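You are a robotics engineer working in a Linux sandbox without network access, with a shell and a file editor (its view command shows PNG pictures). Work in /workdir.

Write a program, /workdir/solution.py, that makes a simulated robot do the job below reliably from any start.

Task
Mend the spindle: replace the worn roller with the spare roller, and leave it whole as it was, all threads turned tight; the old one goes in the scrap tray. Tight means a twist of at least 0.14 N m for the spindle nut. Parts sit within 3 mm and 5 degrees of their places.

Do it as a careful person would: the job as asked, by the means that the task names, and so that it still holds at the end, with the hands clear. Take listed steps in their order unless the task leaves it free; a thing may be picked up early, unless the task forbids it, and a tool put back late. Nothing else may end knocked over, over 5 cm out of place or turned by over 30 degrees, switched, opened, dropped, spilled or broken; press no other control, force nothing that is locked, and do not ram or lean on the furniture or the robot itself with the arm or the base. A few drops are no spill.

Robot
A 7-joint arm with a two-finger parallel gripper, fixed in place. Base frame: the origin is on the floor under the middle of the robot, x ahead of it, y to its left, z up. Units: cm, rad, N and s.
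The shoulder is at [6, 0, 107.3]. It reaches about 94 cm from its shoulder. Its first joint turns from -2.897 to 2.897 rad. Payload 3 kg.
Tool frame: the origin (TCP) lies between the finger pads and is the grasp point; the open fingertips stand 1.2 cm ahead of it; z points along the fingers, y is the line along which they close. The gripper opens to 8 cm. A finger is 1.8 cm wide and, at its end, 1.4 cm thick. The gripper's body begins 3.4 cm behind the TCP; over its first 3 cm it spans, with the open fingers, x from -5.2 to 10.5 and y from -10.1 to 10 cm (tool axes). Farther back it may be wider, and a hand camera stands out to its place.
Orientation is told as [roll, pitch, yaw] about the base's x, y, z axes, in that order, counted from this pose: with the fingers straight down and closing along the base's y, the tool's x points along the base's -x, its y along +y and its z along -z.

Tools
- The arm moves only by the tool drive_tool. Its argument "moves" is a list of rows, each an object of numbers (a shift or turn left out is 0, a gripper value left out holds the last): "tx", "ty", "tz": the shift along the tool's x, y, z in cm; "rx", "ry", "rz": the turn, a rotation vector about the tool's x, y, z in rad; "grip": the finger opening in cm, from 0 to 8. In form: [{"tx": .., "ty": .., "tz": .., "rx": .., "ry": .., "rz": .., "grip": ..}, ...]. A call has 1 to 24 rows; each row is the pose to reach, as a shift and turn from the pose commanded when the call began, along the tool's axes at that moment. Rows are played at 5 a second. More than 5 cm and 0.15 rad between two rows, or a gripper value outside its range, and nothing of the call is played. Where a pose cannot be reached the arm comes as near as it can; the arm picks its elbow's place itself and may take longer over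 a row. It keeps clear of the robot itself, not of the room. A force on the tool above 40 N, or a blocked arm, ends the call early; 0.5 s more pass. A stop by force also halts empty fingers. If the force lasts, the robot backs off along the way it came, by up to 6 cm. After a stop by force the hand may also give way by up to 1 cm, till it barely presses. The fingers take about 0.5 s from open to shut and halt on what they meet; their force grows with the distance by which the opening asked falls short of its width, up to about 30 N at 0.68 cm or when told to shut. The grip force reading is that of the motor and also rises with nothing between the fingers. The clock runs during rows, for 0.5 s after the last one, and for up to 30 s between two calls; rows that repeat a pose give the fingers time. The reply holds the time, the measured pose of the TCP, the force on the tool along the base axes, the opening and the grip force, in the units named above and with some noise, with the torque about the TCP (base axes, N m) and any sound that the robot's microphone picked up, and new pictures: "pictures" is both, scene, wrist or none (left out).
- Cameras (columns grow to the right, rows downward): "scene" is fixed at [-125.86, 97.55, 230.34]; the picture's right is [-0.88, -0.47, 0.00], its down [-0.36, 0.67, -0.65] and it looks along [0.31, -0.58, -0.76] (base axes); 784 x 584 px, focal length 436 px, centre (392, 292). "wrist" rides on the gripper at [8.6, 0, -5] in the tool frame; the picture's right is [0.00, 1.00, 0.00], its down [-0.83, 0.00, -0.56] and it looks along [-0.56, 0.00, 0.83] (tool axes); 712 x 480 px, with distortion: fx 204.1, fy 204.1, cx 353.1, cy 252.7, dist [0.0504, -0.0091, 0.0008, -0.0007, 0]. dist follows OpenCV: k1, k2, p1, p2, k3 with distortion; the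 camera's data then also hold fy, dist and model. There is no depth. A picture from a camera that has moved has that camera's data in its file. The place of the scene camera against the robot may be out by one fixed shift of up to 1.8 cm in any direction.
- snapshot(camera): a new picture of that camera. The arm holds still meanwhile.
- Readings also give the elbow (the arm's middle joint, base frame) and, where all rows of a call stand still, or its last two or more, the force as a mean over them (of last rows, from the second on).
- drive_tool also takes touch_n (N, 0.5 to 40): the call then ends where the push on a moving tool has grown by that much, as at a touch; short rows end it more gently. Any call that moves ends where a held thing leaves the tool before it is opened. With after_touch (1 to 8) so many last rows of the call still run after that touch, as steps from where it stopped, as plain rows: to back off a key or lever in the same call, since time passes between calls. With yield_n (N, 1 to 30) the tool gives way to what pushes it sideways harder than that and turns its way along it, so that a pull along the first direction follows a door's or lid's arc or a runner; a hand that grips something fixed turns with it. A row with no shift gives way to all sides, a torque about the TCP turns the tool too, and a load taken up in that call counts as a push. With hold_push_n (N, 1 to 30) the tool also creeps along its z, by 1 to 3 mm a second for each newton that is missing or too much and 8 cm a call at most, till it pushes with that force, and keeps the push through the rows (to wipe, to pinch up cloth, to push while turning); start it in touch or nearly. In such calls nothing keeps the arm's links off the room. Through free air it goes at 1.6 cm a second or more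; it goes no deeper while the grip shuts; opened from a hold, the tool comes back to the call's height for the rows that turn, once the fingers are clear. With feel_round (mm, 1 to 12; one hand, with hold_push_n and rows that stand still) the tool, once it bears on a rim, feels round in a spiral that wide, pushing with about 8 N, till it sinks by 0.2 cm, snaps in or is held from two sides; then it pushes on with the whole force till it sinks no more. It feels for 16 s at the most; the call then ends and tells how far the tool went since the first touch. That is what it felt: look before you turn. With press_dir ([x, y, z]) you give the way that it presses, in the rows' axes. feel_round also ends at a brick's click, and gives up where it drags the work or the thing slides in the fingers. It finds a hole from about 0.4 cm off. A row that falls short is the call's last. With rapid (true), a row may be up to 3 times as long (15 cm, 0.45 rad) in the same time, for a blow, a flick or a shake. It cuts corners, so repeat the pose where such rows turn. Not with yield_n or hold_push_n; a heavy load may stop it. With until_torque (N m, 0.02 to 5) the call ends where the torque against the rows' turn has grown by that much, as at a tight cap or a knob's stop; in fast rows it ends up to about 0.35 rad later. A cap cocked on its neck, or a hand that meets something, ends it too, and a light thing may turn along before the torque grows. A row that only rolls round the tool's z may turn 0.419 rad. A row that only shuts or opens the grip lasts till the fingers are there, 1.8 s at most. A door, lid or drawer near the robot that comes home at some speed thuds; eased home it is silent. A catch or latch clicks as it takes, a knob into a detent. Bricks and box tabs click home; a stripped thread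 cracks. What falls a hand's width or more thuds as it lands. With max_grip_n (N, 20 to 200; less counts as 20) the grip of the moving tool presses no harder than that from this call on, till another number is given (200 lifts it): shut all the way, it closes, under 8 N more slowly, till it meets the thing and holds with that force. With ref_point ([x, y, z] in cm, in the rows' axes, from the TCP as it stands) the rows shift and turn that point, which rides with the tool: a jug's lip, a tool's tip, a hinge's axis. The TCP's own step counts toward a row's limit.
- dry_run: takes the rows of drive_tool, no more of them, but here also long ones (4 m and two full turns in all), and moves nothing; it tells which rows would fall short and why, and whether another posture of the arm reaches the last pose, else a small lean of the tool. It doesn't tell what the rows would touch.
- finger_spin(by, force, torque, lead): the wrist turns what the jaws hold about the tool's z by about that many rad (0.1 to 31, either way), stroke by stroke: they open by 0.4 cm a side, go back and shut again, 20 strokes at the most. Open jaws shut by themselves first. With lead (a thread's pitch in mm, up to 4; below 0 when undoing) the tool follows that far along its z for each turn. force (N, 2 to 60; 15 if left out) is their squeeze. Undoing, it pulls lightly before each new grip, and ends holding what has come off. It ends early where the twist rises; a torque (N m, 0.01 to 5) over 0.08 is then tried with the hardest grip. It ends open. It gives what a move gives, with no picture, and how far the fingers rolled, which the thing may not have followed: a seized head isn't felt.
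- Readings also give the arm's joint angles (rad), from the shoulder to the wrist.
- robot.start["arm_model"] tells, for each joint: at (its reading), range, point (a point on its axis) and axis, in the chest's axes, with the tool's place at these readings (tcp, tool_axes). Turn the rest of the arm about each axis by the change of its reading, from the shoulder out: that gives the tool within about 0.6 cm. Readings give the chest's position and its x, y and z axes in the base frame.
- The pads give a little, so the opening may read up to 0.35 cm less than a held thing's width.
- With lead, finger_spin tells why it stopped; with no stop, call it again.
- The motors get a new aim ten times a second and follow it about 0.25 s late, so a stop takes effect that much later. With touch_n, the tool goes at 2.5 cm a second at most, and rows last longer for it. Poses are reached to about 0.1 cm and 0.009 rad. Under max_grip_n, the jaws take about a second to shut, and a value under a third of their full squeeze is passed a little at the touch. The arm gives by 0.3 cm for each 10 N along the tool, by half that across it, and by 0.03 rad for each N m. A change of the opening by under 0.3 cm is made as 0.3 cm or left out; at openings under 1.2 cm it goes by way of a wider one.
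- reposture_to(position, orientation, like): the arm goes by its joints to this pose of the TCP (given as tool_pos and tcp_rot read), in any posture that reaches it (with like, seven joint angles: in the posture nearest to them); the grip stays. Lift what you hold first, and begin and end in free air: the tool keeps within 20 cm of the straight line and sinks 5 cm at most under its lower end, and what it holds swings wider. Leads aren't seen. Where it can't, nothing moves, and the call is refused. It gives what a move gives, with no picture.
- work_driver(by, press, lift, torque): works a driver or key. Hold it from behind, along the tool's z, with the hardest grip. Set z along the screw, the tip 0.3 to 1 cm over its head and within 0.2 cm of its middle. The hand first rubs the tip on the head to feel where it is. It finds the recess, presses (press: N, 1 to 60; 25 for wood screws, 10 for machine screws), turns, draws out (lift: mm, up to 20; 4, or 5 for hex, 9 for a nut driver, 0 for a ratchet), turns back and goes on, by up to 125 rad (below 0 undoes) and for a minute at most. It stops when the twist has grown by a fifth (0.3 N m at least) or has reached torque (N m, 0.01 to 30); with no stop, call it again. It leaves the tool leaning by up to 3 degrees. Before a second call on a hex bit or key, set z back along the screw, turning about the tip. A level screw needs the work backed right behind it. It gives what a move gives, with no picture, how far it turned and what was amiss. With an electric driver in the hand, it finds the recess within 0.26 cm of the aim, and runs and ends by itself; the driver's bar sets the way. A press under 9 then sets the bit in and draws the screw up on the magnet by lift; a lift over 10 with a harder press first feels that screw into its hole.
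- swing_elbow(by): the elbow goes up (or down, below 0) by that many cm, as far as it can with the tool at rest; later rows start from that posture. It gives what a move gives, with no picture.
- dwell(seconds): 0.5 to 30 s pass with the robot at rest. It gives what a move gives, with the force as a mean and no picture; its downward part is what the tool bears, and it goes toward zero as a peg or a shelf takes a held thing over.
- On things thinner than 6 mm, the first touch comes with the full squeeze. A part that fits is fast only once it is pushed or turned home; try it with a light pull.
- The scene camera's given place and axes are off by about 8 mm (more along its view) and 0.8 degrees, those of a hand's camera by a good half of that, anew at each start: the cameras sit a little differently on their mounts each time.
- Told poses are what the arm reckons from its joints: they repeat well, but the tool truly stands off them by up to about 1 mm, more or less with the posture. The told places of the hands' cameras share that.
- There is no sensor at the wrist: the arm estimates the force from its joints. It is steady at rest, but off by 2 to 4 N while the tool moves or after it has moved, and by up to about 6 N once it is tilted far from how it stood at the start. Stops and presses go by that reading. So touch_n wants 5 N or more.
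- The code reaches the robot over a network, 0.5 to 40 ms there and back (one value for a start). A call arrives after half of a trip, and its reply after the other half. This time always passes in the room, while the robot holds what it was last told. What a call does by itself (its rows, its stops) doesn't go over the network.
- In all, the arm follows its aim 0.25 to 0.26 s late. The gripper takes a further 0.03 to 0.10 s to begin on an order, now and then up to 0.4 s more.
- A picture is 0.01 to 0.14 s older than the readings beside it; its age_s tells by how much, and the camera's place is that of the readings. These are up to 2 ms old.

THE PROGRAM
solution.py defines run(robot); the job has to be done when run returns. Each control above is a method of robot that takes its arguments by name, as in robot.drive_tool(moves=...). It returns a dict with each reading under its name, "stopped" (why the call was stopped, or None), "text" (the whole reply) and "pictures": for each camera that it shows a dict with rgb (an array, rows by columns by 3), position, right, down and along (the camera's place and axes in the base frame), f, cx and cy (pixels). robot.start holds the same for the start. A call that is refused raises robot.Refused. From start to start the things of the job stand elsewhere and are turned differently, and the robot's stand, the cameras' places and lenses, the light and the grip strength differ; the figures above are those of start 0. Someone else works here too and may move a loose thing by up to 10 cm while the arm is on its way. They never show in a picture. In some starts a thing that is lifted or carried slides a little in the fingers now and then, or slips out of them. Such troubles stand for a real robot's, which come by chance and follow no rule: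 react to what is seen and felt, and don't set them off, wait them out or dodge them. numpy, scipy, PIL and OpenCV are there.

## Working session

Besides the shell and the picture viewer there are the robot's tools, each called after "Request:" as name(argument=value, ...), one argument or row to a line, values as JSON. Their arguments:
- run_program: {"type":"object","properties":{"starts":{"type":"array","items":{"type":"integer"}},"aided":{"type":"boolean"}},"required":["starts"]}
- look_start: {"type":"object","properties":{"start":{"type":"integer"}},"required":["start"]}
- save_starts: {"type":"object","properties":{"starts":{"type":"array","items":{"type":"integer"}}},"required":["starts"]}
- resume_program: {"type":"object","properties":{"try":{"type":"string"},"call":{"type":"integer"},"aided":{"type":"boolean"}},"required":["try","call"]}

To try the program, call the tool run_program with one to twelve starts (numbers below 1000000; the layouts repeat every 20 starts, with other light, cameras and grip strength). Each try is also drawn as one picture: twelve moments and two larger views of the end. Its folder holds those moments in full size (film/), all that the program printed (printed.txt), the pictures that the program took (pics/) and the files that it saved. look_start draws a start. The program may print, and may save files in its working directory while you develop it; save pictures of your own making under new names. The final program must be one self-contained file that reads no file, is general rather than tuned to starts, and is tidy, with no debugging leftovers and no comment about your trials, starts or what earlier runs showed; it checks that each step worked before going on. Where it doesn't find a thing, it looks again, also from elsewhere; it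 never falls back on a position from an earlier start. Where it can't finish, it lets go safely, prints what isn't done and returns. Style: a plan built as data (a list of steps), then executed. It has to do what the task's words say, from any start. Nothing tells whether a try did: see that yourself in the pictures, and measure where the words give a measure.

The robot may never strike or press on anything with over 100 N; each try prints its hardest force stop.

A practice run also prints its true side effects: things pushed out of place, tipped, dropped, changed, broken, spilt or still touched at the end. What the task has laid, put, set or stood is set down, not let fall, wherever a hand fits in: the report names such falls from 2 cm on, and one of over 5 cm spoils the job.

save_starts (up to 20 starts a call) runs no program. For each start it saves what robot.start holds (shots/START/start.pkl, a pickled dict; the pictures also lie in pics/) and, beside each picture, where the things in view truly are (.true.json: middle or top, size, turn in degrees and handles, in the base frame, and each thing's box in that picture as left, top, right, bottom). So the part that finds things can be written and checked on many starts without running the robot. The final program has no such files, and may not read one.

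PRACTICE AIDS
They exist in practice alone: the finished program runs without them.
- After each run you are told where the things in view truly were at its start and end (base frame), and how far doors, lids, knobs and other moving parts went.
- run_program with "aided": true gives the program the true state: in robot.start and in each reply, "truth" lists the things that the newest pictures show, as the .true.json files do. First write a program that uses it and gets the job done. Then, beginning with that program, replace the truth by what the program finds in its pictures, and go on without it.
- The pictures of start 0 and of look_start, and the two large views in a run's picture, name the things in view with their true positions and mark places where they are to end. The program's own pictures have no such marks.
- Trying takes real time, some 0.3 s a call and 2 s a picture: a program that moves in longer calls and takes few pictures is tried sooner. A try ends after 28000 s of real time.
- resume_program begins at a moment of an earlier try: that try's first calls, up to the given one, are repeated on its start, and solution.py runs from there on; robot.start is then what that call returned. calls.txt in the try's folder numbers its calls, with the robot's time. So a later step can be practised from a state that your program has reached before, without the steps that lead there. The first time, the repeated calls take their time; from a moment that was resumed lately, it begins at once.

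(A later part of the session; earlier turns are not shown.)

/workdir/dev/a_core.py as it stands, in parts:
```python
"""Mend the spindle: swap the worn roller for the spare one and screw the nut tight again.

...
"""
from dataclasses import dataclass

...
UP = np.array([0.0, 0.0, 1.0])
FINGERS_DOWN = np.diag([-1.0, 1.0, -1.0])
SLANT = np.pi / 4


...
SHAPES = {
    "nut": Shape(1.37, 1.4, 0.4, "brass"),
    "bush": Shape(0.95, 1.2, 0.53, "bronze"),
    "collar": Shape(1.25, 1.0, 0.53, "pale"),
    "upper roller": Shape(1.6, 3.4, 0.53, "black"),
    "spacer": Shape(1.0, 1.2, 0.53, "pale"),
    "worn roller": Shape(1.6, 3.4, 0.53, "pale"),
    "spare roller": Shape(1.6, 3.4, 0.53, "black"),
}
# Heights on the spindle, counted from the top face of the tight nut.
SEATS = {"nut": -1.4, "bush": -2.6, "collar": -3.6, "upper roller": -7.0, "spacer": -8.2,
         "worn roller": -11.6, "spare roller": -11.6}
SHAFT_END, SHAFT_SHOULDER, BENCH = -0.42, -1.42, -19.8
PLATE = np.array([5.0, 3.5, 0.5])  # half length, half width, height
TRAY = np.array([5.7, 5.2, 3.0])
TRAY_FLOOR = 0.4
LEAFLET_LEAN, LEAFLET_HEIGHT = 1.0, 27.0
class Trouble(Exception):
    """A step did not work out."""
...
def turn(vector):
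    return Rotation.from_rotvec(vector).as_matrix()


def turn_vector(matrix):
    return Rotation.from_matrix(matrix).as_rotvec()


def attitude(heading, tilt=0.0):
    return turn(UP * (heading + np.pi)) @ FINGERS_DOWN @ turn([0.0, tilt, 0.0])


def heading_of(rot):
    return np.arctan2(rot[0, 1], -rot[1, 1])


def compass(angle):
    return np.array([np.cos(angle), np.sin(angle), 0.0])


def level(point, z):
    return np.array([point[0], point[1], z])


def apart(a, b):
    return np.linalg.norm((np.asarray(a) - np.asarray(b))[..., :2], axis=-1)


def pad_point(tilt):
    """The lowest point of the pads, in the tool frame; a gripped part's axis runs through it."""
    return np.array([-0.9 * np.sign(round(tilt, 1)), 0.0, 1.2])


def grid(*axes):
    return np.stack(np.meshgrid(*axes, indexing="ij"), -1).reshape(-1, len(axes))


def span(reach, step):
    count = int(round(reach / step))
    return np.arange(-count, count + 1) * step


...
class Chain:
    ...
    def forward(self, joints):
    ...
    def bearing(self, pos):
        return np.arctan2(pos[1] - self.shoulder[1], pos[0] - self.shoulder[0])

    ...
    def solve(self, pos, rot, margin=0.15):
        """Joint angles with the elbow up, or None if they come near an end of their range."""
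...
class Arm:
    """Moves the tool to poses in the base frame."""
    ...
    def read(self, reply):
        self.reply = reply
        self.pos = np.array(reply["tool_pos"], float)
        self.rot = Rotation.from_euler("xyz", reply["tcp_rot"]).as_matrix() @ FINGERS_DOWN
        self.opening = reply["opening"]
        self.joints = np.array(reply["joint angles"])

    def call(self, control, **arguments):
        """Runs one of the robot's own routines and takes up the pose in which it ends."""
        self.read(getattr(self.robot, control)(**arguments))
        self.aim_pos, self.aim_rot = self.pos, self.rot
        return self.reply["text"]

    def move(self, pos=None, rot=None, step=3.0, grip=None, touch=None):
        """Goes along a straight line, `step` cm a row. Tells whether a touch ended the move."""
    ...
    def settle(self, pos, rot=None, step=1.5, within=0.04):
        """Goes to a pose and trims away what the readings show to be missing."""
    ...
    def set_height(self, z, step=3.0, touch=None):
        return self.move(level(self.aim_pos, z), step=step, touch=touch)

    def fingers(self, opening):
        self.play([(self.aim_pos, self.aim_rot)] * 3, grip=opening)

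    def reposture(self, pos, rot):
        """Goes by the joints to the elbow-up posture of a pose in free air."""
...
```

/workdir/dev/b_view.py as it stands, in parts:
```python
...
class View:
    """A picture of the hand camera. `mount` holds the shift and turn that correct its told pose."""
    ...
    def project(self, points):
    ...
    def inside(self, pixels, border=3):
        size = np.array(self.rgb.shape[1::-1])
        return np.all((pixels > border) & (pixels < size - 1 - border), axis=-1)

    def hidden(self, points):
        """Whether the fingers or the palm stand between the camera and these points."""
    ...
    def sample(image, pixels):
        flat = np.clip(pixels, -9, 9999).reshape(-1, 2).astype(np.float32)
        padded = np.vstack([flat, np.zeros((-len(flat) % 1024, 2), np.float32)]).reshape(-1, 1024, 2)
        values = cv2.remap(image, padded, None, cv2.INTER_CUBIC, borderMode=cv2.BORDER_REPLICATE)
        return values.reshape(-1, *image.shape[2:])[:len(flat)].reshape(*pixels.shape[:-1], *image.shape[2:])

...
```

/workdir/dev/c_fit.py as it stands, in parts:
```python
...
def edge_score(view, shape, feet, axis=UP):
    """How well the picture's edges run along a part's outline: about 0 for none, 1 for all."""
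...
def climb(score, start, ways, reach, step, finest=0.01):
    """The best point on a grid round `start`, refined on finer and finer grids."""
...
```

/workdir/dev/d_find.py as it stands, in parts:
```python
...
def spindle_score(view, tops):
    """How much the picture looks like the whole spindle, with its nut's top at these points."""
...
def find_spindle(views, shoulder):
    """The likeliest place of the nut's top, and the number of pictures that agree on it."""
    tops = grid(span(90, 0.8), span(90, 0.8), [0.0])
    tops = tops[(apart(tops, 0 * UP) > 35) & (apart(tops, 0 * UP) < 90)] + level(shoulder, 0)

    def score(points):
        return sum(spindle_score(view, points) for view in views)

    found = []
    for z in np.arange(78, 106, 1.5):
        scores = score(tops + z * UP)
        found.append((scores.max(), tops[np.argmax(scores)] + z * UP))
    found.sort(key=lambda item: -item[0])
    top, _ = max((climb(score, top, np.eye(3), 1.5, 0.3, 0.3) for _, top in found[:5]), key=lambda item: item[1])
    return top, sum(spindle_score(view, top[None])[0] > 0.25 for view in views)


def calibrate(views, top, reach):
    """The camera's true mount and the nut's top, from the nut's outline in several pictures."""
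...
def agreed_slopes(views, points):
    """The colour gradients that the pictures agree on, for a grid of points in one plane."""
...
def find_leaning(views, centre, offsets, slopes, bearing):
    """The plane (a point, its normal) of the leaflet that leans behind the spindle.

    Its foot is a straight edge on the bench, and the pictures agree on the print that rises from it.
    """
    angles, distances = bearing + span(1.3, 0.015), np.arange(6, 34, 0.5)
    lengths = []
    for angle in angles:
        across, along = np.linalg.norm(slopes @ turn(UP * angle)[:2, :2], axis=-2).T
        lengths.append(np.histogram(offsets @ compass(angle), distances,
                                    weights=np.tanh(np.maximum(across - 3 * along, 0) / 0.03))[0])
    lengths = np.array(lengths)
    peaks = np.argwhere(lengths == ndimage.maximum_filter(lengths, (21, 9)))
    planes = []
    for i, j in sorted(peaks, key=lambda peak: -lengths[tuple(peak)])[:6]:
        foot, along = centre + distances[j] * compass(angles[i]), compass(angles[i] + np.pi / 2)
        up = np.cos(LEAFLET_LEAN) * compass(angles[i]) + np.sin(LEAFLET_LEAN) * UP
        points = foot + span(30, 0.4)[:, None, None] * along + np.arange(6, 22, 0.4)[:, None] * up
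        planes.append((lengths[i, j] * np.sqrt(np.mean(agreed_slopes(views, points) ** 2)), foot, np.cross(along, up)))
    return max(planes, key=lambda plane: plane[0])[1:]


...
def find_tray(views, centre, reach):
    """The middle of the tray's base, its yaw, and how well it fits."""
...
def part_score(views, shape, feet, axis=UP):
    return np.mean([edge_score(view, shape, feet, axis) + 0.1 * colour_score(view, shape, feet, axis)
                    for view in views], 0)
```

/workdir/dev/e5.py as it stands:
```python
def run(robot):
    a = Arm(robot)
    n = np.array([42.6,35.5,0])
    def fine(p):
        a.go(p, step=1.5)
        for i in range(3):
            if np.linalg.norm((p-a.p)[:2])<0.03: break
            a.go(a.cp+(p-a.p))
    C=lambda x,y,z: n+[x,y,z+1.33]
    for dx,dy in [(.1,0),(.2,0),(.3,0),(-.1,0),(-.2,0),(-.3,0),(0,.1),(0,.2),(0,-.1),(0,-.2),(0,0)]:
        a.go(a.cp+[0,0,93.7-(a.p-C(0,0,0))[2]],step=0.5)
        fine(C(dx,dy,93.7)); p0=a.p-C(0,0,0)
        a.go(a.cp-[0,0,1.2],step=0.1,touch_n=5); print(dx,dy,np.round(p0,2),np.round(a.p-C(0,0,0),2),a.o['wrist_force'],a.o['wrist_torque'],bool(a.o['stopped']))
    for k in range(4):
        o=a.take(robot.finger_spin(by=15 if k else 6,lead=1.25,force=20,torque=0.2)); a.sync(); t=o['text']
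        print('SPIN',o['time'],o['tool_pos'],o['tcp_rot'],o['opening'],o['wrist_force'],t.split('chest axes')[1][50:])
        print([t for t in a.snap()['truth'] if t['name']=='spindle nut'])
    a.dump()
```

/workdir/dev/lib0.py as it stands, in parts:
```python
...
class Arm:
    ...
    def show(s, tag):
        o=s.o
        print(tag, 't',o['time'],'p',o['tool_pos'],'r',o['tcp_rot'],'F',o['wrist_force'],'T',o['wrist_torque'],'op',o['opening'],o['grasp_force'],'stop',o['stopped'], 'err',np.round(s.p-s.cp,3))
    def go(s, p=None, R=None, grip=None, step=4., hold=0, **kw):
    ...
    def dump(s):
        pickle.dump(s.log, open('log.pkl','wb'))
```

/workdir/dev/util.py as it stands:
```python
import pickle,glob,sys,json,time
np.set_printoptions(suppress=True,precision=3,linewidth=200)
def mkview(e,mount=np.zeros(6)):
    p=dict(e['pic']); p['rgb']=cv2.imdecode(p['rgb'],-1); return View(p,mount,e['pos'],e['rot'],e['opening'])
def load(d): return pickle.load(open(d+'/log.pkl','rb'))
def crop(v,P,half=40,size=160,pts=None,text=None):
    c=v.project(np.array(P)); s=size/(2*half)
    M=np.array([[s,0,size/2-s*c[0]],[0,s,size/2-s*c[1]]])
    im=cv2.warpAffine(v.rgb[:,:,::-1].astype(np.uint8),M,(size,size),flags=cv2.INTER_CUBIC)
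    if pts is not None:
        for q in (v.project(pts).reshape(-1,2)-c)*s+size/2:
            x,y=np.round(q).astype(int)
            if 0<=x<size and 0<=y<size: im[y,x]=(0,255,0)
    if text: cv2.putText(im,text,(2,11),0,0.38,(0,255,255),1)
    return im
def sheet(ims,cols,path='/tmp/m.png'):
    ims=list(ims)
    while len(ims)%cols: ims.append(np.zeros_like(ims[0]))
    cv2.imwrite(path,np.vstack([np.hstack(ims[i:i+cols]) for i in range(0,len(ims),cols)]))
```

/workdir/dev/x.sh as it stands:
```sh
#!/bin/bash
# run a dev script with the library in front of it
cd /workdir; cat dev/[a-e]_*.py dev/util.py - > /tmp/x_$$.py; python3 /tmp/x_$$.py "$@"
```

```bash
cd /workdir; python3 - <<'EOF'
p='/workdir/dev/d_find.py'
s=open(p).read()
s=s.replace("planes.append((lengths[i, j] * np.sqrt(np.mean(agreed_slopes(views, points) ** 2)), foot, np.cross(along, up)))","planes.append((lengths[i, j] * np.mean(agreed_slopes(views, points) ** 2), foot, np.cross(up, along)))")
open(p,'w').write(s)
p='/workdir/dev/a_core.py'
s=open(p).read()
s=s.replace("from dataclasses import dataclass","from dataclasses import dataclass, replace")
s=s.replace("SLANT = np.pi / 4\n","FLAT = np.eye(3)[:2]\nSLANT = np.pi / 4\n")
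s=s.replace('''# Heights on the spindle''','''# The hand's tilt for each part, and how high over its foot the pads end.
GRIPS = {"nut": (0.0, 0.25), "bush": (0.0, 0.25), "collar": (0.0, 0.22), "upper roller": (0.0, 2.35),
         "spacer": (SLANT, 0.22), "worn roller": (SLANT, 1.75), "spare roller": (SLANT, 1.75)}
# Heights on the spindle''')
s=s.replace("PLATE = np.array([5.0, 3.5, 0.5])  # half length, half width, height\nTRAY = np.array([5.7, 5.2, 3.0])","STAND = [(6.1, 0.6), (3.3, 3.8), (1.7, -BENCH)]  # radius and height of plate, gear and stack\nTRAY = np.array([5.7, 5.2, 3.0])  # half length, half width, height")
open(p,'w').write(s)
EOF
cat > dev/e_scene.py <<'EOF'


# ----------------------------------------------------------------------------------- the bench

@dataclass(frozen=True)
class Place:
    """Where a part is: "spindle", "bench", "tray", "hand" (then in the tool frame) or "lost"."""
    site: str
    foot: np.ndarray
    axis: np.ndarray
    heading: float = None

    @property
    def upright(self):
        return self.axis[2] > 0.9


def hand_points(opening):
    """Points that fill the fingers, the palm, the camera and the wrist, in the tool frame."""
    half = opening / 2
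    boxes = [[(-1, 1), (half, half + 1.5), (-1, 1.2)], [(-1, 1), (half, half + 2.8), (-3.4, -1)],
             [(-2.1, 2.1), (0, 10.1), (-4.4, -3.4)], [(-5.2, 3.2), (0, 10.1), (-10, -4.45)],
             [(6.5, 11), (0, 10), (-9, -5)], [(-5.5, 8), (0, 5.5), (-26, -9)]]
    points = np.vstack([grid(*[np.linspace(a, b, int((b - a) / 1.8) + 2) for a, b in box]) for box in boxes])
    return np.vstack([points, points * [1, -1, 1]])


class Scene:
    """What is known of the bench and of the things on it."""

    def __init__(self, views, top, bearing):
        self.top = top
        self.base = top + BENCH * UP
        self.parts = {name: Place("spindle", top + seat * UP, UP) for name, seat in SEATS.items()}
        self.parts["spare roller"] = Place("lost", self.base, UP)
        offsets = grid(span(36, 0.25), span(36, 0.25), [0.0])
        square = (round(len(offsets) ** 0.5),) * 2
        slopes = agreed_slopes(views, (self.base + offsets).reshape(*square, 3))
        self.leaflet = find_leaning(views, self.base, offsets, slopes.reshape(-1, 3, 2), bearing)
        plain = ndimage.distance_transform_edt(np.sqrt(np.sum(slopes ** 2, axis=(2, 3))) < 0.045) * 0.25
        self.spots = (self.base + offsets).reshape(*square, 3)[::6, ::6].reshape(-1, 3)
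        self.plain = plain[::6, ::6].ravel()
        self.tray = self.tray_yaw = None

    def past_tray(self, points):
        """How far the points are outside the tray's rim, seen from above; negative inside."""
        if self.tray is None:
            return np.full(points.shape[:-1], np.inf)
        return np.max(np.abs((points - self.tray) @ turn(UP * self.tray_yaw))[..., :2] - TRAY[:2], axis=-1)

    def before_leaflet(self, points):
        return (points - self.leaflet[0]) @ self.leaflet[1]

    def loose(self, but):
        return [(name, place.foot + place.axis * SHAPES[name].height / 2) for name, place in self.parts.items()
                if name != but and place.site in ("bench", "tray")]

    def gap(self, points, but):
        """The least distance from the points to anything on the bench but one part."""
        solids = [(apart(points, self.base) - radius, height) for radius, height in STAND]
        solids.append((self.before_leaflet(points), LEAFLET_HEIGHT))
        solids.append((np.abs(self.past_tray(points) + 0.3) - 0.3, TRAY[2]))
        solids += [(apart(points, middle) - SHAPES[name].radius, 2 * (middle[2] - self.base[2]))
                   for name, middle in self.loose(but)]
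        return min(np.maximum(aside, points[:, 2] - self.base[2] - height).min() for aside, height in solids)

    def in_sight(self, view, points):
        """Whether a picture shows these points, with neither hand nor spindle in the way."""
        sight = view.pos - points
        reach = np.minimum((self.top[2] - points[..., 2]) / sight[..., 2], 1.0)
        share = np.sum((self.top - points)[..., :2] * sight[..., :2], -1) / (apart(sight, 0 * UP) ** 2 + 1e-9)
        past = apart(points + np.clip(share, 0, reach)[..., None] * sight, self.top) > 2.0
        return past & view.inside(view.project(points), 10) & ~view.hidden(points)

    def floor(self, points):
        """These points, brought down to the bench or the tray's floor."""
        return points * [1, 1, 0] + (self.base[2] + TRAY_FLOOR * (self.past_tray(points) < 0))[..., None] * UP

    def site_at(self, point):
        return "tray" if self.past_tray(point) < 0 else "bench"

    def spot_tray(self, views, centre, reach):
        tray, yaw, score = find_tray(views, centre, reach)
        if score > 0.3:
            self.tray, self.tray_yaw = tray, yaw
        return score > 0.3

    def spot_part(self, name, views, centre, reach, axes, shunned=()):
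        """The best match for a loose part within reach of a point, as (score, place)."""
        shape = SHAPES[name]
        spots = self.floor(centre + grid(span(reach, 0.2), span(reach, 0.2), [0.0]))
        busy = np.zeros(len(spots))
        for view in views:
            middles = spots + UP * shape.height * 0.7
            edges = np.linalg.norm([view.sample(slope, view.project(middles)) for slope in view.slope], axis=(0, 2))
            edges = np.minimum(edges, 0.15).reshape(round(len(spots) ** 0.5), -1)
            busy += ndimage.gaussian_filter(edges, 4).ravel() * self.in_sight(view, middles)
        busy *= (self.before_leaflet(spots) > 0) & (apart(spots, self.base) > 3.5) \
            & (np.abs(self.past_tray(spots)) > 0.8)
        for point in [middle for _, middle in self.loose(name)] + list(shunned):
            busy *= apart(spots, point) > 1.8
        best = np.argsort(-busy)[:10000]
        spots = spots[best[busy[best] > 0]]
        if not len(spots):
            return 0.0, None
        found = []
        for axis in axes:
            feet = spots if axis[2] else spots + shape.radius * UP - axis * shape.height / 2
            scores = np.concatenate([part_score(views, shape, feet[i:i + 2500], axis)
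                                     for i in range(0, len(feet), 2500)])
            foot, score = climb(lambda feet: part_score(views, shape, feet, axis),
                                feet[np.argmax(scores)], FLAT, 0.3, 0.1)
            found.append((score, Place(self.site_at(foot), foot, axis)))
        return max(found, key=lambda item: item[0])

    def parking(self, name):
        """Free spots on the bench, each with a cost: near the spindle but well apart from all else."""
        spots = self.spots
        tall = SHAPES[name].height > 2
        distance = apart(spots, self.base)
        rooms = [(self.plain, 2.0, 4.0), (self.past_tray(spots), 4.0, 8.0 if tall else 6.0),
                 (self.before_leaflet(spots), 3.0, 5.0), (distance, 8.5, 11.0)]
        rooms += [(apart(spots, middle), 5.0, 14.0 if tall and other == "spare roller" else
                   9.0 if SHAPES[other].height > 2 or tall else 7.0) for other, middle in self.loose(name)]
        cost = 0.3 * distance + sum(np.maximum(wanted - room, 0) for room, _, wanted in rooms)
        free = np.all([room > least for room, least, _ in rooms], axis=0) & (distance < 22)
        return list(zip(cost[free], spots[free]))
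EOF
cat > dev/f_job.py <<'EOF'


# ------------------------------------------------------------------------------------- the job

WORK_HEADING = -1.05  # the hand's heading at the spindle, less the spindle's bearing
TOUCH, BUMP = 8.0, 14.0
SEEN = 0.3
# Heading less bearing, tilt, and place (ahead, left, up) from the nut's top.
FAR_VIEWS = [(-3.14, 0.0, (2, 0, 12)), (-1.9, 0.3, (-2, -5, 11))]
NEAR_VIEWS = [(-4.5, 0.0, (0, 0, 4)), (-3.4, 0.0, (-4, 5, 3.5)), (-2.3, 0.0, (0, -6, 3.5)),
              (-1.05, 0.0, (0, 0, 3)), (-0.5, 0.6, (-3, 6, 5)), (-1.6, SLANT, (-4, -5, 4)),
              (-1.05, SLANT, (-2, 0, 3.5)), (-1.05, 0.6, (-6, 0, 12))]
LYING = [compass(angle) for angle in np.arange(12) * np.pi / 12]


class Job:
    def __init__(self, robot):
        self.robot = robot
        self.arm = Arm(robot)
        self.chain = self.arm.chain
        self.mount = np.zeros(6)
        self.scene = None
        self.heading = 0.0
        self.held = None
        self.held_tilt = 0.0
        self.shunned = []

    def look(self):
        picture = self.robot.snapshot(camera="wrist")["pictures"]["wrist"]
        return View(picture, self.mount, self.arm.pos, self.arm.rot, self.arm.opening)

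    # Getting to know the bench

    def sweep(self):
        """Looks round until three pictures agree on where the spindle stands."""
        shoulder, views = self.chain.shoulder, []

        def look_toward(bearing):
            self.arm.reposture(shoulder + 48 * compass(bearing) + 9 * UP, attitude(bearing + np.pi, -0.15))
            views.append(self.look())
            return find_spindle(views[-5:], shoulder)

        ahead = self.chain.bearing(self.arm.pos)
        for aside in (0.0, 0.45, -0.45, 0.9, -0.9, 1.35, -1.35):
            top, count = look_toward(ahead + aside)
            for beside in (0.0, 0.3, -0.3):
                if 0 < count < 3:
                    top, count = look_toward(self.chain.bearing(top) + beside)
            if count >= 3:
                return [view for view in views if spindle_score(view, top[None])[0] > 0.2], top
        raise Trouble("the spindle was not found")

    def survey(self):
        """Finds the spindle, trues the camera on its nut and maps the bench."""
        views, top = self.sweep()
        self.mount, top, _ = calibrate(views, top, 2.0)
        for stage in (FAR_VIEWS, NEAR_VIEWS):
            for heading, tilt, offset in stage:
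                heading += self.chain.bearing(top)
                go = self.arm.reposture if stage is FAR_VIEWS else self.arm.move
                pos, rot = top + turn(UP * heading) @ offset, attitude(heading, tilt)
                if self.chain.solve(pos, rot, margin=0.05) is not None:
                    go(pos, rot)
                    views.append(self.look())
            self.mount, top, count = calibrate(views, top, 1.3)
            note('calibrated', top, count, len(views), self.mount)
            if count < 0.6 * len(views):
                raise Trouble("the pictures do not agree on the spindle's nut")
        self.heading = self.chain.bearing(top) + WORK_HEADING
        self.scene = Scene(views, self.feel_nut(top), self.chain.bearing(top))
        self.scene.spot_tray(views[-2:], self.scene.base, 32)
        score, place = self.scene.spot_part("spare roller", views[-3:], self.scene.base, 32, [UP])
        note('spare', score, place and place.foot, 'tray', self.scene.tray)
        if score > 0.5 * SEEN:
            self.scene.parts["spare roller"] = place

    def feel_nut(self, top):
        """Takes the height of the nut's top from a touch with the shut fingers."""
        arm = self.arm
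        arm.reposture(top + 10 * UP, attitude(self.heading))
        arm.move(top + 1.9 * UP, grip=0.0)
        if not arm.set_height(top[2] + 0.5, step=0.1, touch=TOUCH):
            raise Trouble("the nut is not where it was seen")
        felt = level(top, arm.pos[2] - pad_point(0)[2])
        note('felt', felt, top)
        arm.set_height(top[2] + 4)
        return felt

    # Getting about

    def cruise_height(self, rot):
        hang = -(rot @ self.scene.parts[self.held].foot)[2] if self.held else 2.5
        return self.scene.top[2] + 1.4 + hang

    def rise(self):
        height = self.cruise_height(self.arm.aim_rot)
        if self.arm.pos[2] < height - 0.5:
            self.arm.set_height(height, step=1.2 if self.held else 3.0)

    def travel(self, pos, rot, grip=None):
        """Goes over the spindle's top to the point above `pos`."""
        arm = self.arm
        self.rise()
        above = level(pos, self.cruise_height(rot))
        joints = self.chain.solve(above, rot, margin=0.05)
        if not self.held and joints is not None and abs(arm.joints[2]) > 0.25:
            arm.set_height(above[2] + 6)
            arm.reposture(above + 6 * UP, rot)
        arm.move(above, rot, step=2.0 if self.held else 3.0, grip=grip)

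    def descend(self, pos, step=1.0):
        if self.arm.move(pos, step=step, touch=BUMP):
            raise Trouble("something is in the way")

    def choose(self, name, options, tilt, offset, opening):
        """The best of (cost, point, heading): the tool goes where `offset` (tool frame) is at the point."""
        hand, best = hand_points(opening), (np.inf, None, None)
        for cost, point, heading in sorted(options, key=lambda option: option[0]):
            if cost >= best[0]:
                break
            rot = attitude(heading, tilt)
            pos = point - rot @ offset
            room = self.scene.gap(pos + hand @ rot.T, name)
            if room < 0.5 or cost + 3 * max(2.5 - room, 0) >= best[0]:
                continue
            joints = self.chain.solve(pos, rot)
            if joints is None or self.chain.solve(level(pos, self.scene.top[2] + 4.5), rot) is None:
                continue
            links = self.chain.forward(joints)[2]
            forearm = np.vstack([np.linspace(links[3], links[5], 12), np.linspace(links[5], links[6], 4)])
            room = min(room, self.scene.gap(forearm, name) - 7.0)
            if room > 0.5 and cost + 3 * max(2.5 - room, 0) < best[0]:
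                best = (cost + 3 * max(2.5 - room, 0), pos, rot)
        note('choose', name, best[0], best[1], best[1] is not None and self.chain.wound(*best[1:]))
        return best[1:]

    def headings(self, point):
        """Headings at a point, each with a cost for turning away from the one used at the spindle."""
        return [(0.8 * abs(wound - WORK_HEADING), self.chain.bearing(point) + wound)
                for wound in np.arange(-5.25, 0.2, 0.21)]

    # Keeping track of things

    def refresh(self, view):
        """Follows the tray and the parts on the bench, which somebody may have moved."""
        scene = self.scene
        if scene.tray is not None and scene.in_sight(view, scene.tray):
            scene.spot_tray([view], scene.tray, 14)
        for name, middle in scene.loose(None):
            place = scene.parts[name]
            around = middle + grid([-1.5, 1.5], [-1.5, 1.5], [0.0])
            if place.site == "bench" and place.upright and scene.in_sight(view, around).all() \
                    and self.refit(name, view, 0.6)[0] < 0.8 * SEEN:
                score, place = scene.spot_part(name, [view], middle, 12, [UP])
                note('missing', name, score, place and place.foot)
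                if score > 1.2 * SEEN:
                    scene.parts[name] = place

    def refit(self, name, view, reach):
        """A part's outline fitted anew near its known place, as (score, place)."""
        place, shape, fits = self.scene.parts[name], SHAPES[name], []
        for angle in [0.0] if place.upright else span(0.3, 0.05):
            axis = turn(UP * angle) @ place.axis
            foot, score = climb(lambda feet: part_score([view], shape, feet, axis), place.foot, FLAT, reach, 0.08)
            fits.append((score, replace(place, foot=foot, axis=axis)))
        note('refit', name, max(f[0] for f in fits), max(fits, key=lambda fit: fit[0])[1].foot - place.foot)
        return max(fits, key=lambda fit: fit[0])

    def vantages(self, first):
        """Pictures from above: over one point, and then from places all round the spindle."""
        base = self.scene.base
        ring = [base + radius * compass(self.heading + angle + radius / 8)
                for radius in (12, 22) for angle in np.arange(4) * np.pi / 2]
        for point in [first] + ring:
            for heading, tilt in ((WORK_HEADING, 0.6), (-np.pi, 0.0)):
                rot = attitude(self.chain.bearing(point) + heading, tilt)
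                pos = level(point, self.scene.top[2] + 5) - 4 * compass(heading_of(rot))
                if self.scene.gap(pos + hand_points(8) @ rot.T, None) > 2 and self.chain.solve(pos, rot) is not None:
                    self.travel(pos, rot, grip=8.0)
                    yield self.look()
                    break

    def search(self, name):
        """Looks for a part: on the spindle, and standing or lying on the bench."""
        scene, last = self.scene, self.scene.parts[name].foot
        if apart(last, scene.top) < 3 and last[2] > scene.base[2] + 4 and self.seen_on_spindle(name):
            return
        for view in self.vantages(last):
            self.refresh(view)
            score, place = scene.spot_part(name, [view], scene.base, 34, [UP] + LYING, self.shunned)
            note('search', name, score, place and place.foot, place and place.axis)
            if score > SEEN:
                scene.parts[name] = place
                return
        raise Trouble(f"the {name} was not found")

    def seen_on_spindle(self, name):
        """Looks along the shaft for a part, from its seat up to the shaft's end."""
        scene, shape = self.scene, SHAPES[name]
        rot = attitude(self.heading)
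        self.travel(scene.top + 1.0 * compass(self.heading), rot, grip=6.0)
        view = self.look()
        seat = scene.top + SEATS[name] * UP
        perches = [seat, scene.top + SHAFT_SHOULDER * UP, scene.top + SHAFT_END * UP]
        fits = [climb(lambda feet: part_score([view], shape, feet), perch, np.eye(3), (0.15, 0.15, 0.25), 0.05)
                for perch in perches]
        foot, score = max(fits, key=lambda fit: fit[1])
        note('on spindle', name, [f[1] for f in fits], foot - seat)
        if score > SEEN:
            scene.parts[name] = Place("spindle", foot if foot[2] > seat[2] + 0.3 else seat, UP)
        return score > SEEN

    # Taking hold

    def close_on(self, name, tilt):
        """Shuts the fingers on a part and notes how it sits in them."""
        arm, place = self.arm, self.scene.parts[name]
        arm.fingers(0.0)
        note('closed', name, arm.opening, arm.reply['grasp_force'], arm.reply['wrist_force'], arm.joints)
        if abs(arm.opening - (2 * SHAPES[name].radius - 0.08)) > 0.35:
            arm.fingers(min(2 * SHAPES[name].radius + 2, 8.0))
            self.scene.parts[name] = replace(place, site="lost")
            raise Trouble(f"the fingers missed the {name}")
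        self.held, self.held_tilt = name, tilt
        self.scene.parts[name] = Place("hand", (place.foot - arm.pos) @ arm.rot, place.axis @ arm.rot,
                                       heading_of(arm.rot))

    def take_off(self, name):
        """Takes a part off the spindle; the nut is unscrewed."""
        arm, place = self.arm, self.scene.parts[name]
        tilt, lift = GRIPS[name]
        rot = attitude(self.heading, tilt)
        pos = place.foot + lift * UP - rot @ pad_point(tilt)
        self.travel(pos, rot, grip=2 * SHAPES[name].radius + 2)
        self.refresh(self.look())
        self.descend(pos + 0.6 * UP)
        arm.settle(pos, rot)
        self.close_on(name, tilt)
        if name == "nut":
            self.unscrew()
        else:
            self.check_hold()
        if arm.set_height(self.cruise_height(arm.aim_rot), step=0.5, touch=20.0):
            raise Trouble(f"the {name} sticks on the shaft")

    def unscrew(self):
        arm, hold = self.arm, self.scene.parts["nut"]
        for _ in range(6):
            text = arm.call("finger_spin", by=-20.0, lead=-PITCH, force=30.0)
            note('unscrew', arm.pos, arm.opening, text[:300])
            if "come off" in text:
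                return
        self.held = None
        self.scene.parts["nut"] = Place("spindle", level(self.scene.top, arm.pos[2] - hold.foot[2]), UP)
        raise Trouble("the nut does not come off")

    def plan_pick(self, name):
        """The tool's pose and the tilt for setting down: as the spindle needs it, if there is room."""
        place, shape = self.scene.parts[name], SHAPES[name]
        opening = 2 * shape.radius + 2
        if place.upright:
            grips = [GRIPS[name], (0.0, max(shape.height - 2, 0.25))]
            for tilt, lift in grips:
                options = [(cost + 1, place.foot + lift * UP, heading) for cost, heading in self.headings(place.foot)]
                if place.heading is not None:
                    options.append((-5, place.foot + lift * UP, place.heading))
                pos, rot = self.choose(name, options, tilt, pad_point(tilt), opening)
                if pos is not None:
                    return pos, rot, tilt
        else:
            middle = place.foot + place.axis * shape.height / 2
            along = np.arctan2(place.axis[1], place.axis[0])
            for tilt in (-0.45, -0.2):
                offset = np.array([0.0, 0.0, min(shape.radius - 0.7, 0.8)]) * 0 + [0.0, 0.0, max(1.75 - shape.radius, 0.0)]
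                pos, rot = self.choose(name, [(0, middle, along), (0, middle, along + np.pi)], tilt, offset, opening)
                if pos is not None:
                    return pos, rot, 0.87
        raise Trouble(f"there is no room to grip the {name}")

    def pick(self, name):
        """Takes a part from the bench, after a look from high up and one from close by."""
        arm, scene = self.arm, self.scene
        opening = 2 * SHAPES[name].radius + 2
        pos, rot, _ = self.plan_pick(name)
        self.travel(pos, rot, grip=opening)
        self.refresh(self.look())
        planned, rot, tilt = self.plan_pick(name)
        if apart(planned, pos) > 0.5 or np.abs(rot - arm.aim_rot).max() > 0.05:
            self.travel(planned, rot)
        self.descend(planned + (1.2 + SHAPES[name].height) * UP, step=2.0)
        before = scene.parts[name]
        score, place = self.refit(name, self.look(), 1.2)
        if score < SEEN:
            scene.parts[name] = replace(before, site="lost")
            self.shunned.append(before.foot)
            return
        rot = turn(turn_vector(Rotation.align_vectors([place.axis], [before.axis])[0].as_matrix())) @ rot
        pos = planned + place.foot - before.foot
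        scene.parts[name] = place if place.axis @ compass(heading_of(rot)) > -0.5 else \
            replace(place, foot=place.foot + place.axis * SHAPES[name].height, axis=-place.axis)
        arm.move(level(pos, arm.aim_pos[2]), rot)
        self.descend(pos + 0.4 * UP, step=0.5)
        arm.settle(pos, rot)
        self.close_on(name, tilt)
        self.check_hold()
        self.rise()

    def check_hold(self):
        """Fits the held part's outline, to learn where exactly it sits between the fingers."""
        arm, name = self.arm, self.held
        hold, view = self.scene.parts[name], self.look()
        axis = arm.rot @ hold.axis
        foot, score = climb(lambda feet: edge_score(view, SHAPES[name], feet, axis),
                            arm.pos + arm.rot @ hold.foot, FLAT, 0.5, 0.04, 0.005)
        self.scene.parts[name] = replace(hold, foot=(foot - arm.pos) @ arm.rot)
        note('hold', name, score, self.scene.parts[name].foot - hold.foot, self.scene.parts[name].foot)
        return score

    # Letting go

    def release(self, place):
        name, self.held = self.held, None
        self.scene.parts[name] = place
        self.arm.fingers(2 * SHAPES[name].radius + 1.4)
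        return name

    def set_down(self, pos, rot):
        """Lowers the held part until it touches, lets go, and looks whether it stands there."""
        arm, scene, hold = self.arm, self.scene, self.scene.parts[self.held]
        self.descend(pos + 1.2 * UP, step=2.0)
        if not arm.set_height(pos[2] - 0.8, step=0.15, touch=TOUCH):
            raise Trouble("there is nothing to set the part on")
        note('set down', self.held, arm.pos - pos, arm.reply['wrist_force'])
        foot = scene.floor(arm.pos + arm.rot @ hold.foot)
        name = self.release(Place(scene.site_at(foot), foot, UP, heading_of(rot)))
        arm.set_height(arm.pos[2] + 1.2 + SHAPES[name].height, step=1.5)
        score, place = self.refit(name, self.look(), 1.2)
        scene.parts[name] = place if score > SEEN else replace(place, site="lost")

    def park(self):
        name = self.held
        options = [(cost + more, spot, heading) for cost, spot in self.scene.parking(name)
                   for more, heading in self.headings(spot)]
        pos, rot = self.choose(name, options, self.held_tilt, self.scene.parts[name].foot, 2 * SHAPES[name].radius + 2)
        if pos is None:
            raise Trouble(f"there is no room for the {name}")
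        self.travel(pos, rot)
        self.check_hold()
        self.set_down(pos, rot)

    def scrap(self):
        scene, name, pos = self.scene, self.held, None
        for height in (0, 0, 11, 11, 11):
            if scene.tray is None:
                raise Trouble("the tray was not found")
            before = pos
            options = [(cost + apart(shift, 0 * UP), scene.floor(scene.tray + shift), heading)
                       for cost, heading in self.headings(scene.tray) for shift in grid(*[[-1.5, 0, 1.5]] * 2, [0])]
            pos, rot = self.choose(name, options, 0.64, scene.parts[name].foot, 2 * SHAPES[name].radius + 1.4)
            if pos is None:
                raise Trouble("there is no room over the tray")
            if before is None or apart(before, pos) > 1.0:
                self.travel(pos, rot)
            elif height:
                break
            else:
                self.descend(pos + 8 * UP, step=2.0)
            self.refresh(self.look())
        self.set_down(pos, rot)

    def over_shaft(self, height, shift=0.0):
        """The tool's place that has the held part's foot on the shaft's axis, at a height from the top."""
        return self.scene.top + height * UP + shift - self.arm.aim_rot @ self.scene.parts[self.held].foot

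    def foot_height(self):
        return (self.arm.pos + self.arm.rot @ self.scene.parts[self.held].foot - self.scene.top)[2]

    def thread_on(self, rot):
        """Feels the held part over the shaft's end and past its shoulder, trying the likeliest shift first."""
        arm = self.arm
        shifts = grid(span(0.5, 0.02), span(0.5, 0.02), [0.0])
        odds = (1 + (apart(shifts, 0 * UP) / 0.12) ** 2) ** -2.0
        height = SHAFT_END + 0.5
        for _ in range(24):
            shift = shifts[np.argmax(ndimage.gaussian_filter(odds.reshape(51, 51), 2))]
            arm.settle(self.over_shaft(height, shift), rot, within=0.025)
            shift = (shift + arm.pos - self.over_shaft(height, shift)) * [1, 1, 0]
            if not arm.set_height(self.over_shaft(SHAFT_SHOULDER - 0.7)[2], step=0.15, touch=TOUCH):
                note('threaded', self.held, shift, arm.reply['wrist_force'], arm.joints[2])
                return
            note('peck', self.held, shift, self.foot_height(), arm.reply['wrist_force'])
            off = apart(shifts, shift)
            if self.foot_height() > SHAFT_END - 0.45:
                odds *= np.clip((off - 0.1) / 0.1, 0.02, 1)
            else:
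                odds *= np.clip((off - 0.03) / 0.05, 0.05, 1) * np.clip((0.3 - off) / 0.1, 0.05, 1)
            height = self.foot_height() + 0.3
            arm.set_height(self.over_shaft(height)[2])
        raise Trouble(f"the {self.held} does not go onto the shaft")

    def fit(self):
        """Slides the held part down the shaft onto its seat; the nut is screwed on."""
        arm, name = self.arm, self.held
        rot = attitude(self.heading, self.held_tilt)
        self.travel(self.scene.top - rot @ self.scene.parts[name].foot, rot)
        self.check_hold()
        if name == "nut":
            return self.screw_on(rot)
        self.thread_on(rot)
        seat = self.over_shaft(SEATS[name])[2]
        if self.foot_height() > SEATS[name] + 0.7:
            arm.set_height(seat + 0.6, step=0.5, touch=BUMP)
        arm.set_height(seat - 0.6, step=0.15, touch=TOUCH)
        note('seated', name, self.foot_height() - SEATS[name], arm.reply['wrist_force'])
        if self.foot_height() > SEATS[name] + 1.0:
            raise Trouble(f"the {name} sticks on the shaft")
        self.release(Place("spindle", self.scene.top + SEATS[name] * UP, UP))
        if not self.seen_on_spindle(name):
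            self.scene.parts[name] = replace(self.scene.parts[name], site="lost")

    def screw_on(self, rot):
        arm = self.arm
        arm.settle(self.over_shaft(SHAFT_END + 0.4), rot, within=0.025)
        arm.set_height(self.over_shaft(SHAFT_END - 0.6)[2], step=0.1, touch=TOUCH)
        note('nut on', self.foot_height(), arm.reply['wrist_force'])
        for _ in range(5):
            text = arm.call("finger_spin", by=20.0, lead=PITCH, force=30.0, torque=0.25)
            note('screw', self.foot_height(), arm.pos, arm.opening, text[:400])
            if self.foot_height() < SEATS['nut'] + 0.15:
                break
        self.release(Place("spindle", self.scene.top + SEATS["nut"] * UP, UP))
        self.seen_on_spindle("nut")

    # The steps of the plan

    def bring(self, name, site):
        """Brings a part to a site from wherever it is, and again if it gets lost on the way."""
        scene, last = self.scene, None
        self.shunned = []
        for _ in range(24):
            place = scene.parts[name]
            try:
                if place.site == "lost":
                    self.search(name)
                elif place.site == site and self.settled(name):
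                    return
                elif place.site == "spindle":
                    self.take_off(name)
                elif place.site != "hand":
                    self.pick(name)
                elif site == "tray":
                    self.scrap()
                elif site == "spindle" and self.held_tilt == GRIPS[name][0]:
                    self.fit()
                else:
                    self.park()
            except Slipped as trouble:
                last = trouble
                note('SLIP', name, self.arm.pos)
                self.release(Place("lost", self.arm.pos + self.arm.rot @ scene.parts[name].foot, UP))
            except Trouble as trouble:
                note('TROUBLE', name, trouble)
                if str(trouble) == str(last):
                    raise
                last = trouble
                self.rise()
        raise Trouble(f"the {name} did not get to the {site}")

    def settled(self, name):
        place = self.scene.parts[name]
        if place.site == "spindle":
            return place.foot[2] < self.scene.top[2] + SEATS[name] + 0.3
        return place.upright or place.site == "tray"

    def withdraw(self):
        self.rise()
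        self.arm.set_height(self.scene.top[2] + 12)


PITCH = 1.25
PLAN = [
    ("survey the bench", Job.survey, ()),
    ("unscrew the nut", Job.bring, ("nut", "bench")),
    ("take off the bush", Job.bring, ("bush", "bench")),
    ("take off the collar", Job.bring, ("collar", "bench")),
    ("take off the upper roller", Job.bring, ("upper roller", "bench")),
    ("take off the spacer", Job.bring, ("spacer", "bench")),
    ("put the worn roller in the tray", Job.bring, ("worn roller", "tray")),
    ("fit the spare roller", Job.bring, ("spare roller", "spindle")),
    ("put back the spacer", Job.bring, ("spacer", "spindle")),
    ("put back the upper roller", Job.bring, ("upper roller", "spindle")),
    ("put back the collar", Job.bring, ("collar", "spindle")),
    ("put back the bush", Job.bring, ("bush", "spindle")),
    ("screw the nut tight", Job.bring, ("nut", "spindle")),
    ("take the hand away", Job.withdraw, ()),
]


def run(robot):
    job = Job(robot)
    for index, (words, action, arguments) in enumerate(PLAN):
        try:
            action(job, *arguments)
        except (Trouble, robot.Refused) as trouble:
            print(f"Stopped: {trouble}. Not done:", "; ".join(step[0] for step in PLAN[index:]))
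            return
    print("The spindle is mended.")
EOF
cat > dev/z_debug.py <<'EOF'


# ---- development only
import pickle, traceback, time
LOG=[]; NOTES=open('notes.txt','w'); JOB=[None]; CALLS=[0]
def _fmt(x):
    if isinstance(x,(float,np.floating)): return f'{x:.3f}'
    if isinstance(x,(np.ndarray,list)) and len(x) and isinstance(x[0],(float,np.floating)): return '['+' '.join(f'{v:.2f}' for v in x)+']'
    return str(x)
def note(*a):
    t=JOB[0].arm.reply['time'] if JOB[0] else 0
    NOTES.write(f'c{CALLS[0]} p{len(LOG)-1} t{t:.0f} '+' '.join(map(_fmt,a))+'\n'); NOTES.flush()
def _look(self):
    o=self.robot.snapshot(camera='wrist'); CALLS[0]+=1; picture=o['pictures']['wrist']; p=dict(picture); p['rgb']=cv2.imencode('.png',p['rgb'])[1]
    LOG.append(dict(tag=traceback.extract_stack()[-2].name,pic=p,pos=self.arm.pos,rot=self.arm.rot,joints=self.arm.joints,opening=self.arm.opening,truth=o.get('truth'),mount=self.mount,held=self.held,
        parts=self.scene and {k:(v.site,v.foot,v.axis) for k,v in self.scene.parts.items()},top=self.scene and self.scene.top, tray=self.scene and (self.scene.tray,self.scene.tray_yaw),leaflet=self.scene and self.scene.leaflet))
    return View(picture,self.mount,self.arm.pos,self.arm.rot,self.arm.opening)
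Job.look=_look
_init=Job.__init__
def _i(self,robot): _init(self,robot); JOB[0]=self
Job.__init__=_i
_call=Arm.call
def _c(self,control,**k):
    t=_call(self,control,**k); CALLS[0]+=1
    if 'heard' in t or 'sound' in t or (self.reply['stopped'] and 'as much as was asked' not in self.reply['stopped']): note('EVENT',control,self.reply['stopped'],self.pos,[l for l in t.split('\n') if 'heard' in l or 'sound' in l])
    return t
Arm.call=_c
_run=run
def run(robot):
    try: _run(robot)
    finally: pickle.dump(dict(log=LOG,start={k:v for k,v in robot.start.items() if k!='pictures'}),open('log.pkl','wb'))
EOF
cat > dev/build.sh <<'EOF'
#!/bin/bash
cd /workdir; cat dev/[a-f]_*.py dev/z_debug.py $@ > solution.py; python3 -m py_compile solution.py
EOF
chmod +x dev/build.sh; sed -i 's/\[a-e\]_/[a-f]_/' dev/x.sh; mkdir -p dev/old; mv dev/e[1-5].py dev/lib0.py dev/old/; echo 'def note(*a): pass' >> dev/util.py; dev/build.sh
```

```text
(no output)
```

Request:
run_program(
  starts=[0],
  aided=true,
)

```text
start 0: the program ran to its end; ended at 828 s after 315 calls; force stops 0; side effects: none; picture: runs/011_start0/film.png
truly, at the start (base frame, cm): rubber roller middle [42.6, 35.5, 79.3], turned -45.0 degrees; nylon spacer middle [42.6, 35.5, 81.6], turned -45.0 degrees; spare roller middle [51.5, 26.6, 75.7], turned -125.0 degrees; nylon spacer middle [42.6, 35.5, 86.2], turned -45.0 degrees; rubber roller middle [42.6, 35.5, 88.5], turned -45.0 degrees; steel collar middle [42.6, 35.5, 90.7], turned -45.0 degrees; bronze bush middle [42.6, 35.5, 91.8], turned -45.0 degrees; spindle nut middle [42.6, 35.5, 93.1], turned -45.0 degrees; worn roller middle [42.6, 35.5, 83.9], turned -45.0 degrees; scrap tray top [32.0, 46.1, 74.4], turned -45.0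 degrees; jotter middle [59.5, 3.7, 74.8], turned -42.0 degrees
truly, at the end (base frame, cm): rubber roller middle [42.6, 35.5, 79.3], turned -45.0 degrees; spare roller middle [42.5, 35.5, 83.9], turned 57.0 degrees; rubber roller middle [42.6, 35.5, 88.5], turned -46.0 degrees; steel collar middle [42.6, 35.5, 90.7], turned -48.0 degrees; bronze bush middle [42.5, 35.5, 91.8], turned -39.0 degrees; spindle nut middle [42.6, 35.5, 93.1], turned 139.0 degrees; worn roller middle [31.7, 46.1, 76.1], turned -18.0 degrees; scrap tray top [32.0, 46.1, 74.4], turned -45.0 degrees; leaflet middle [63.4, 47.7, 87.3], turned -53.0 degrees; scrap tray middle [32.0, 46.1, 75.5], turned -45.0 degrees
truly, parts that move: brown mailer left inner wall turns from 90 (shut) to 0 (open) degrees: 0 at the start, 0 to 0 on the way, 0 at the end; brown mailer left outer wall turns from 90 (shut) to 0 (open) degrees: -0 at the start, -0 to -0 on the way, -0 at the end; brown mailer left front ear turns from 90 (shut) to 0 (open) degrees: -0 at the start, -0 to -0 on the way, -0 at the end; brown mailer left back ear turns from 90 (shut) to 0 (open) degrees: 0 at the start, 0 to 0 on the way, 0 at the end; brown mailer left wall top turns from 90 (shut) to 0 (open) degrees: 0 at the start, 0 to 0 on the way, 0 at the end
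The spindle is mended.
```

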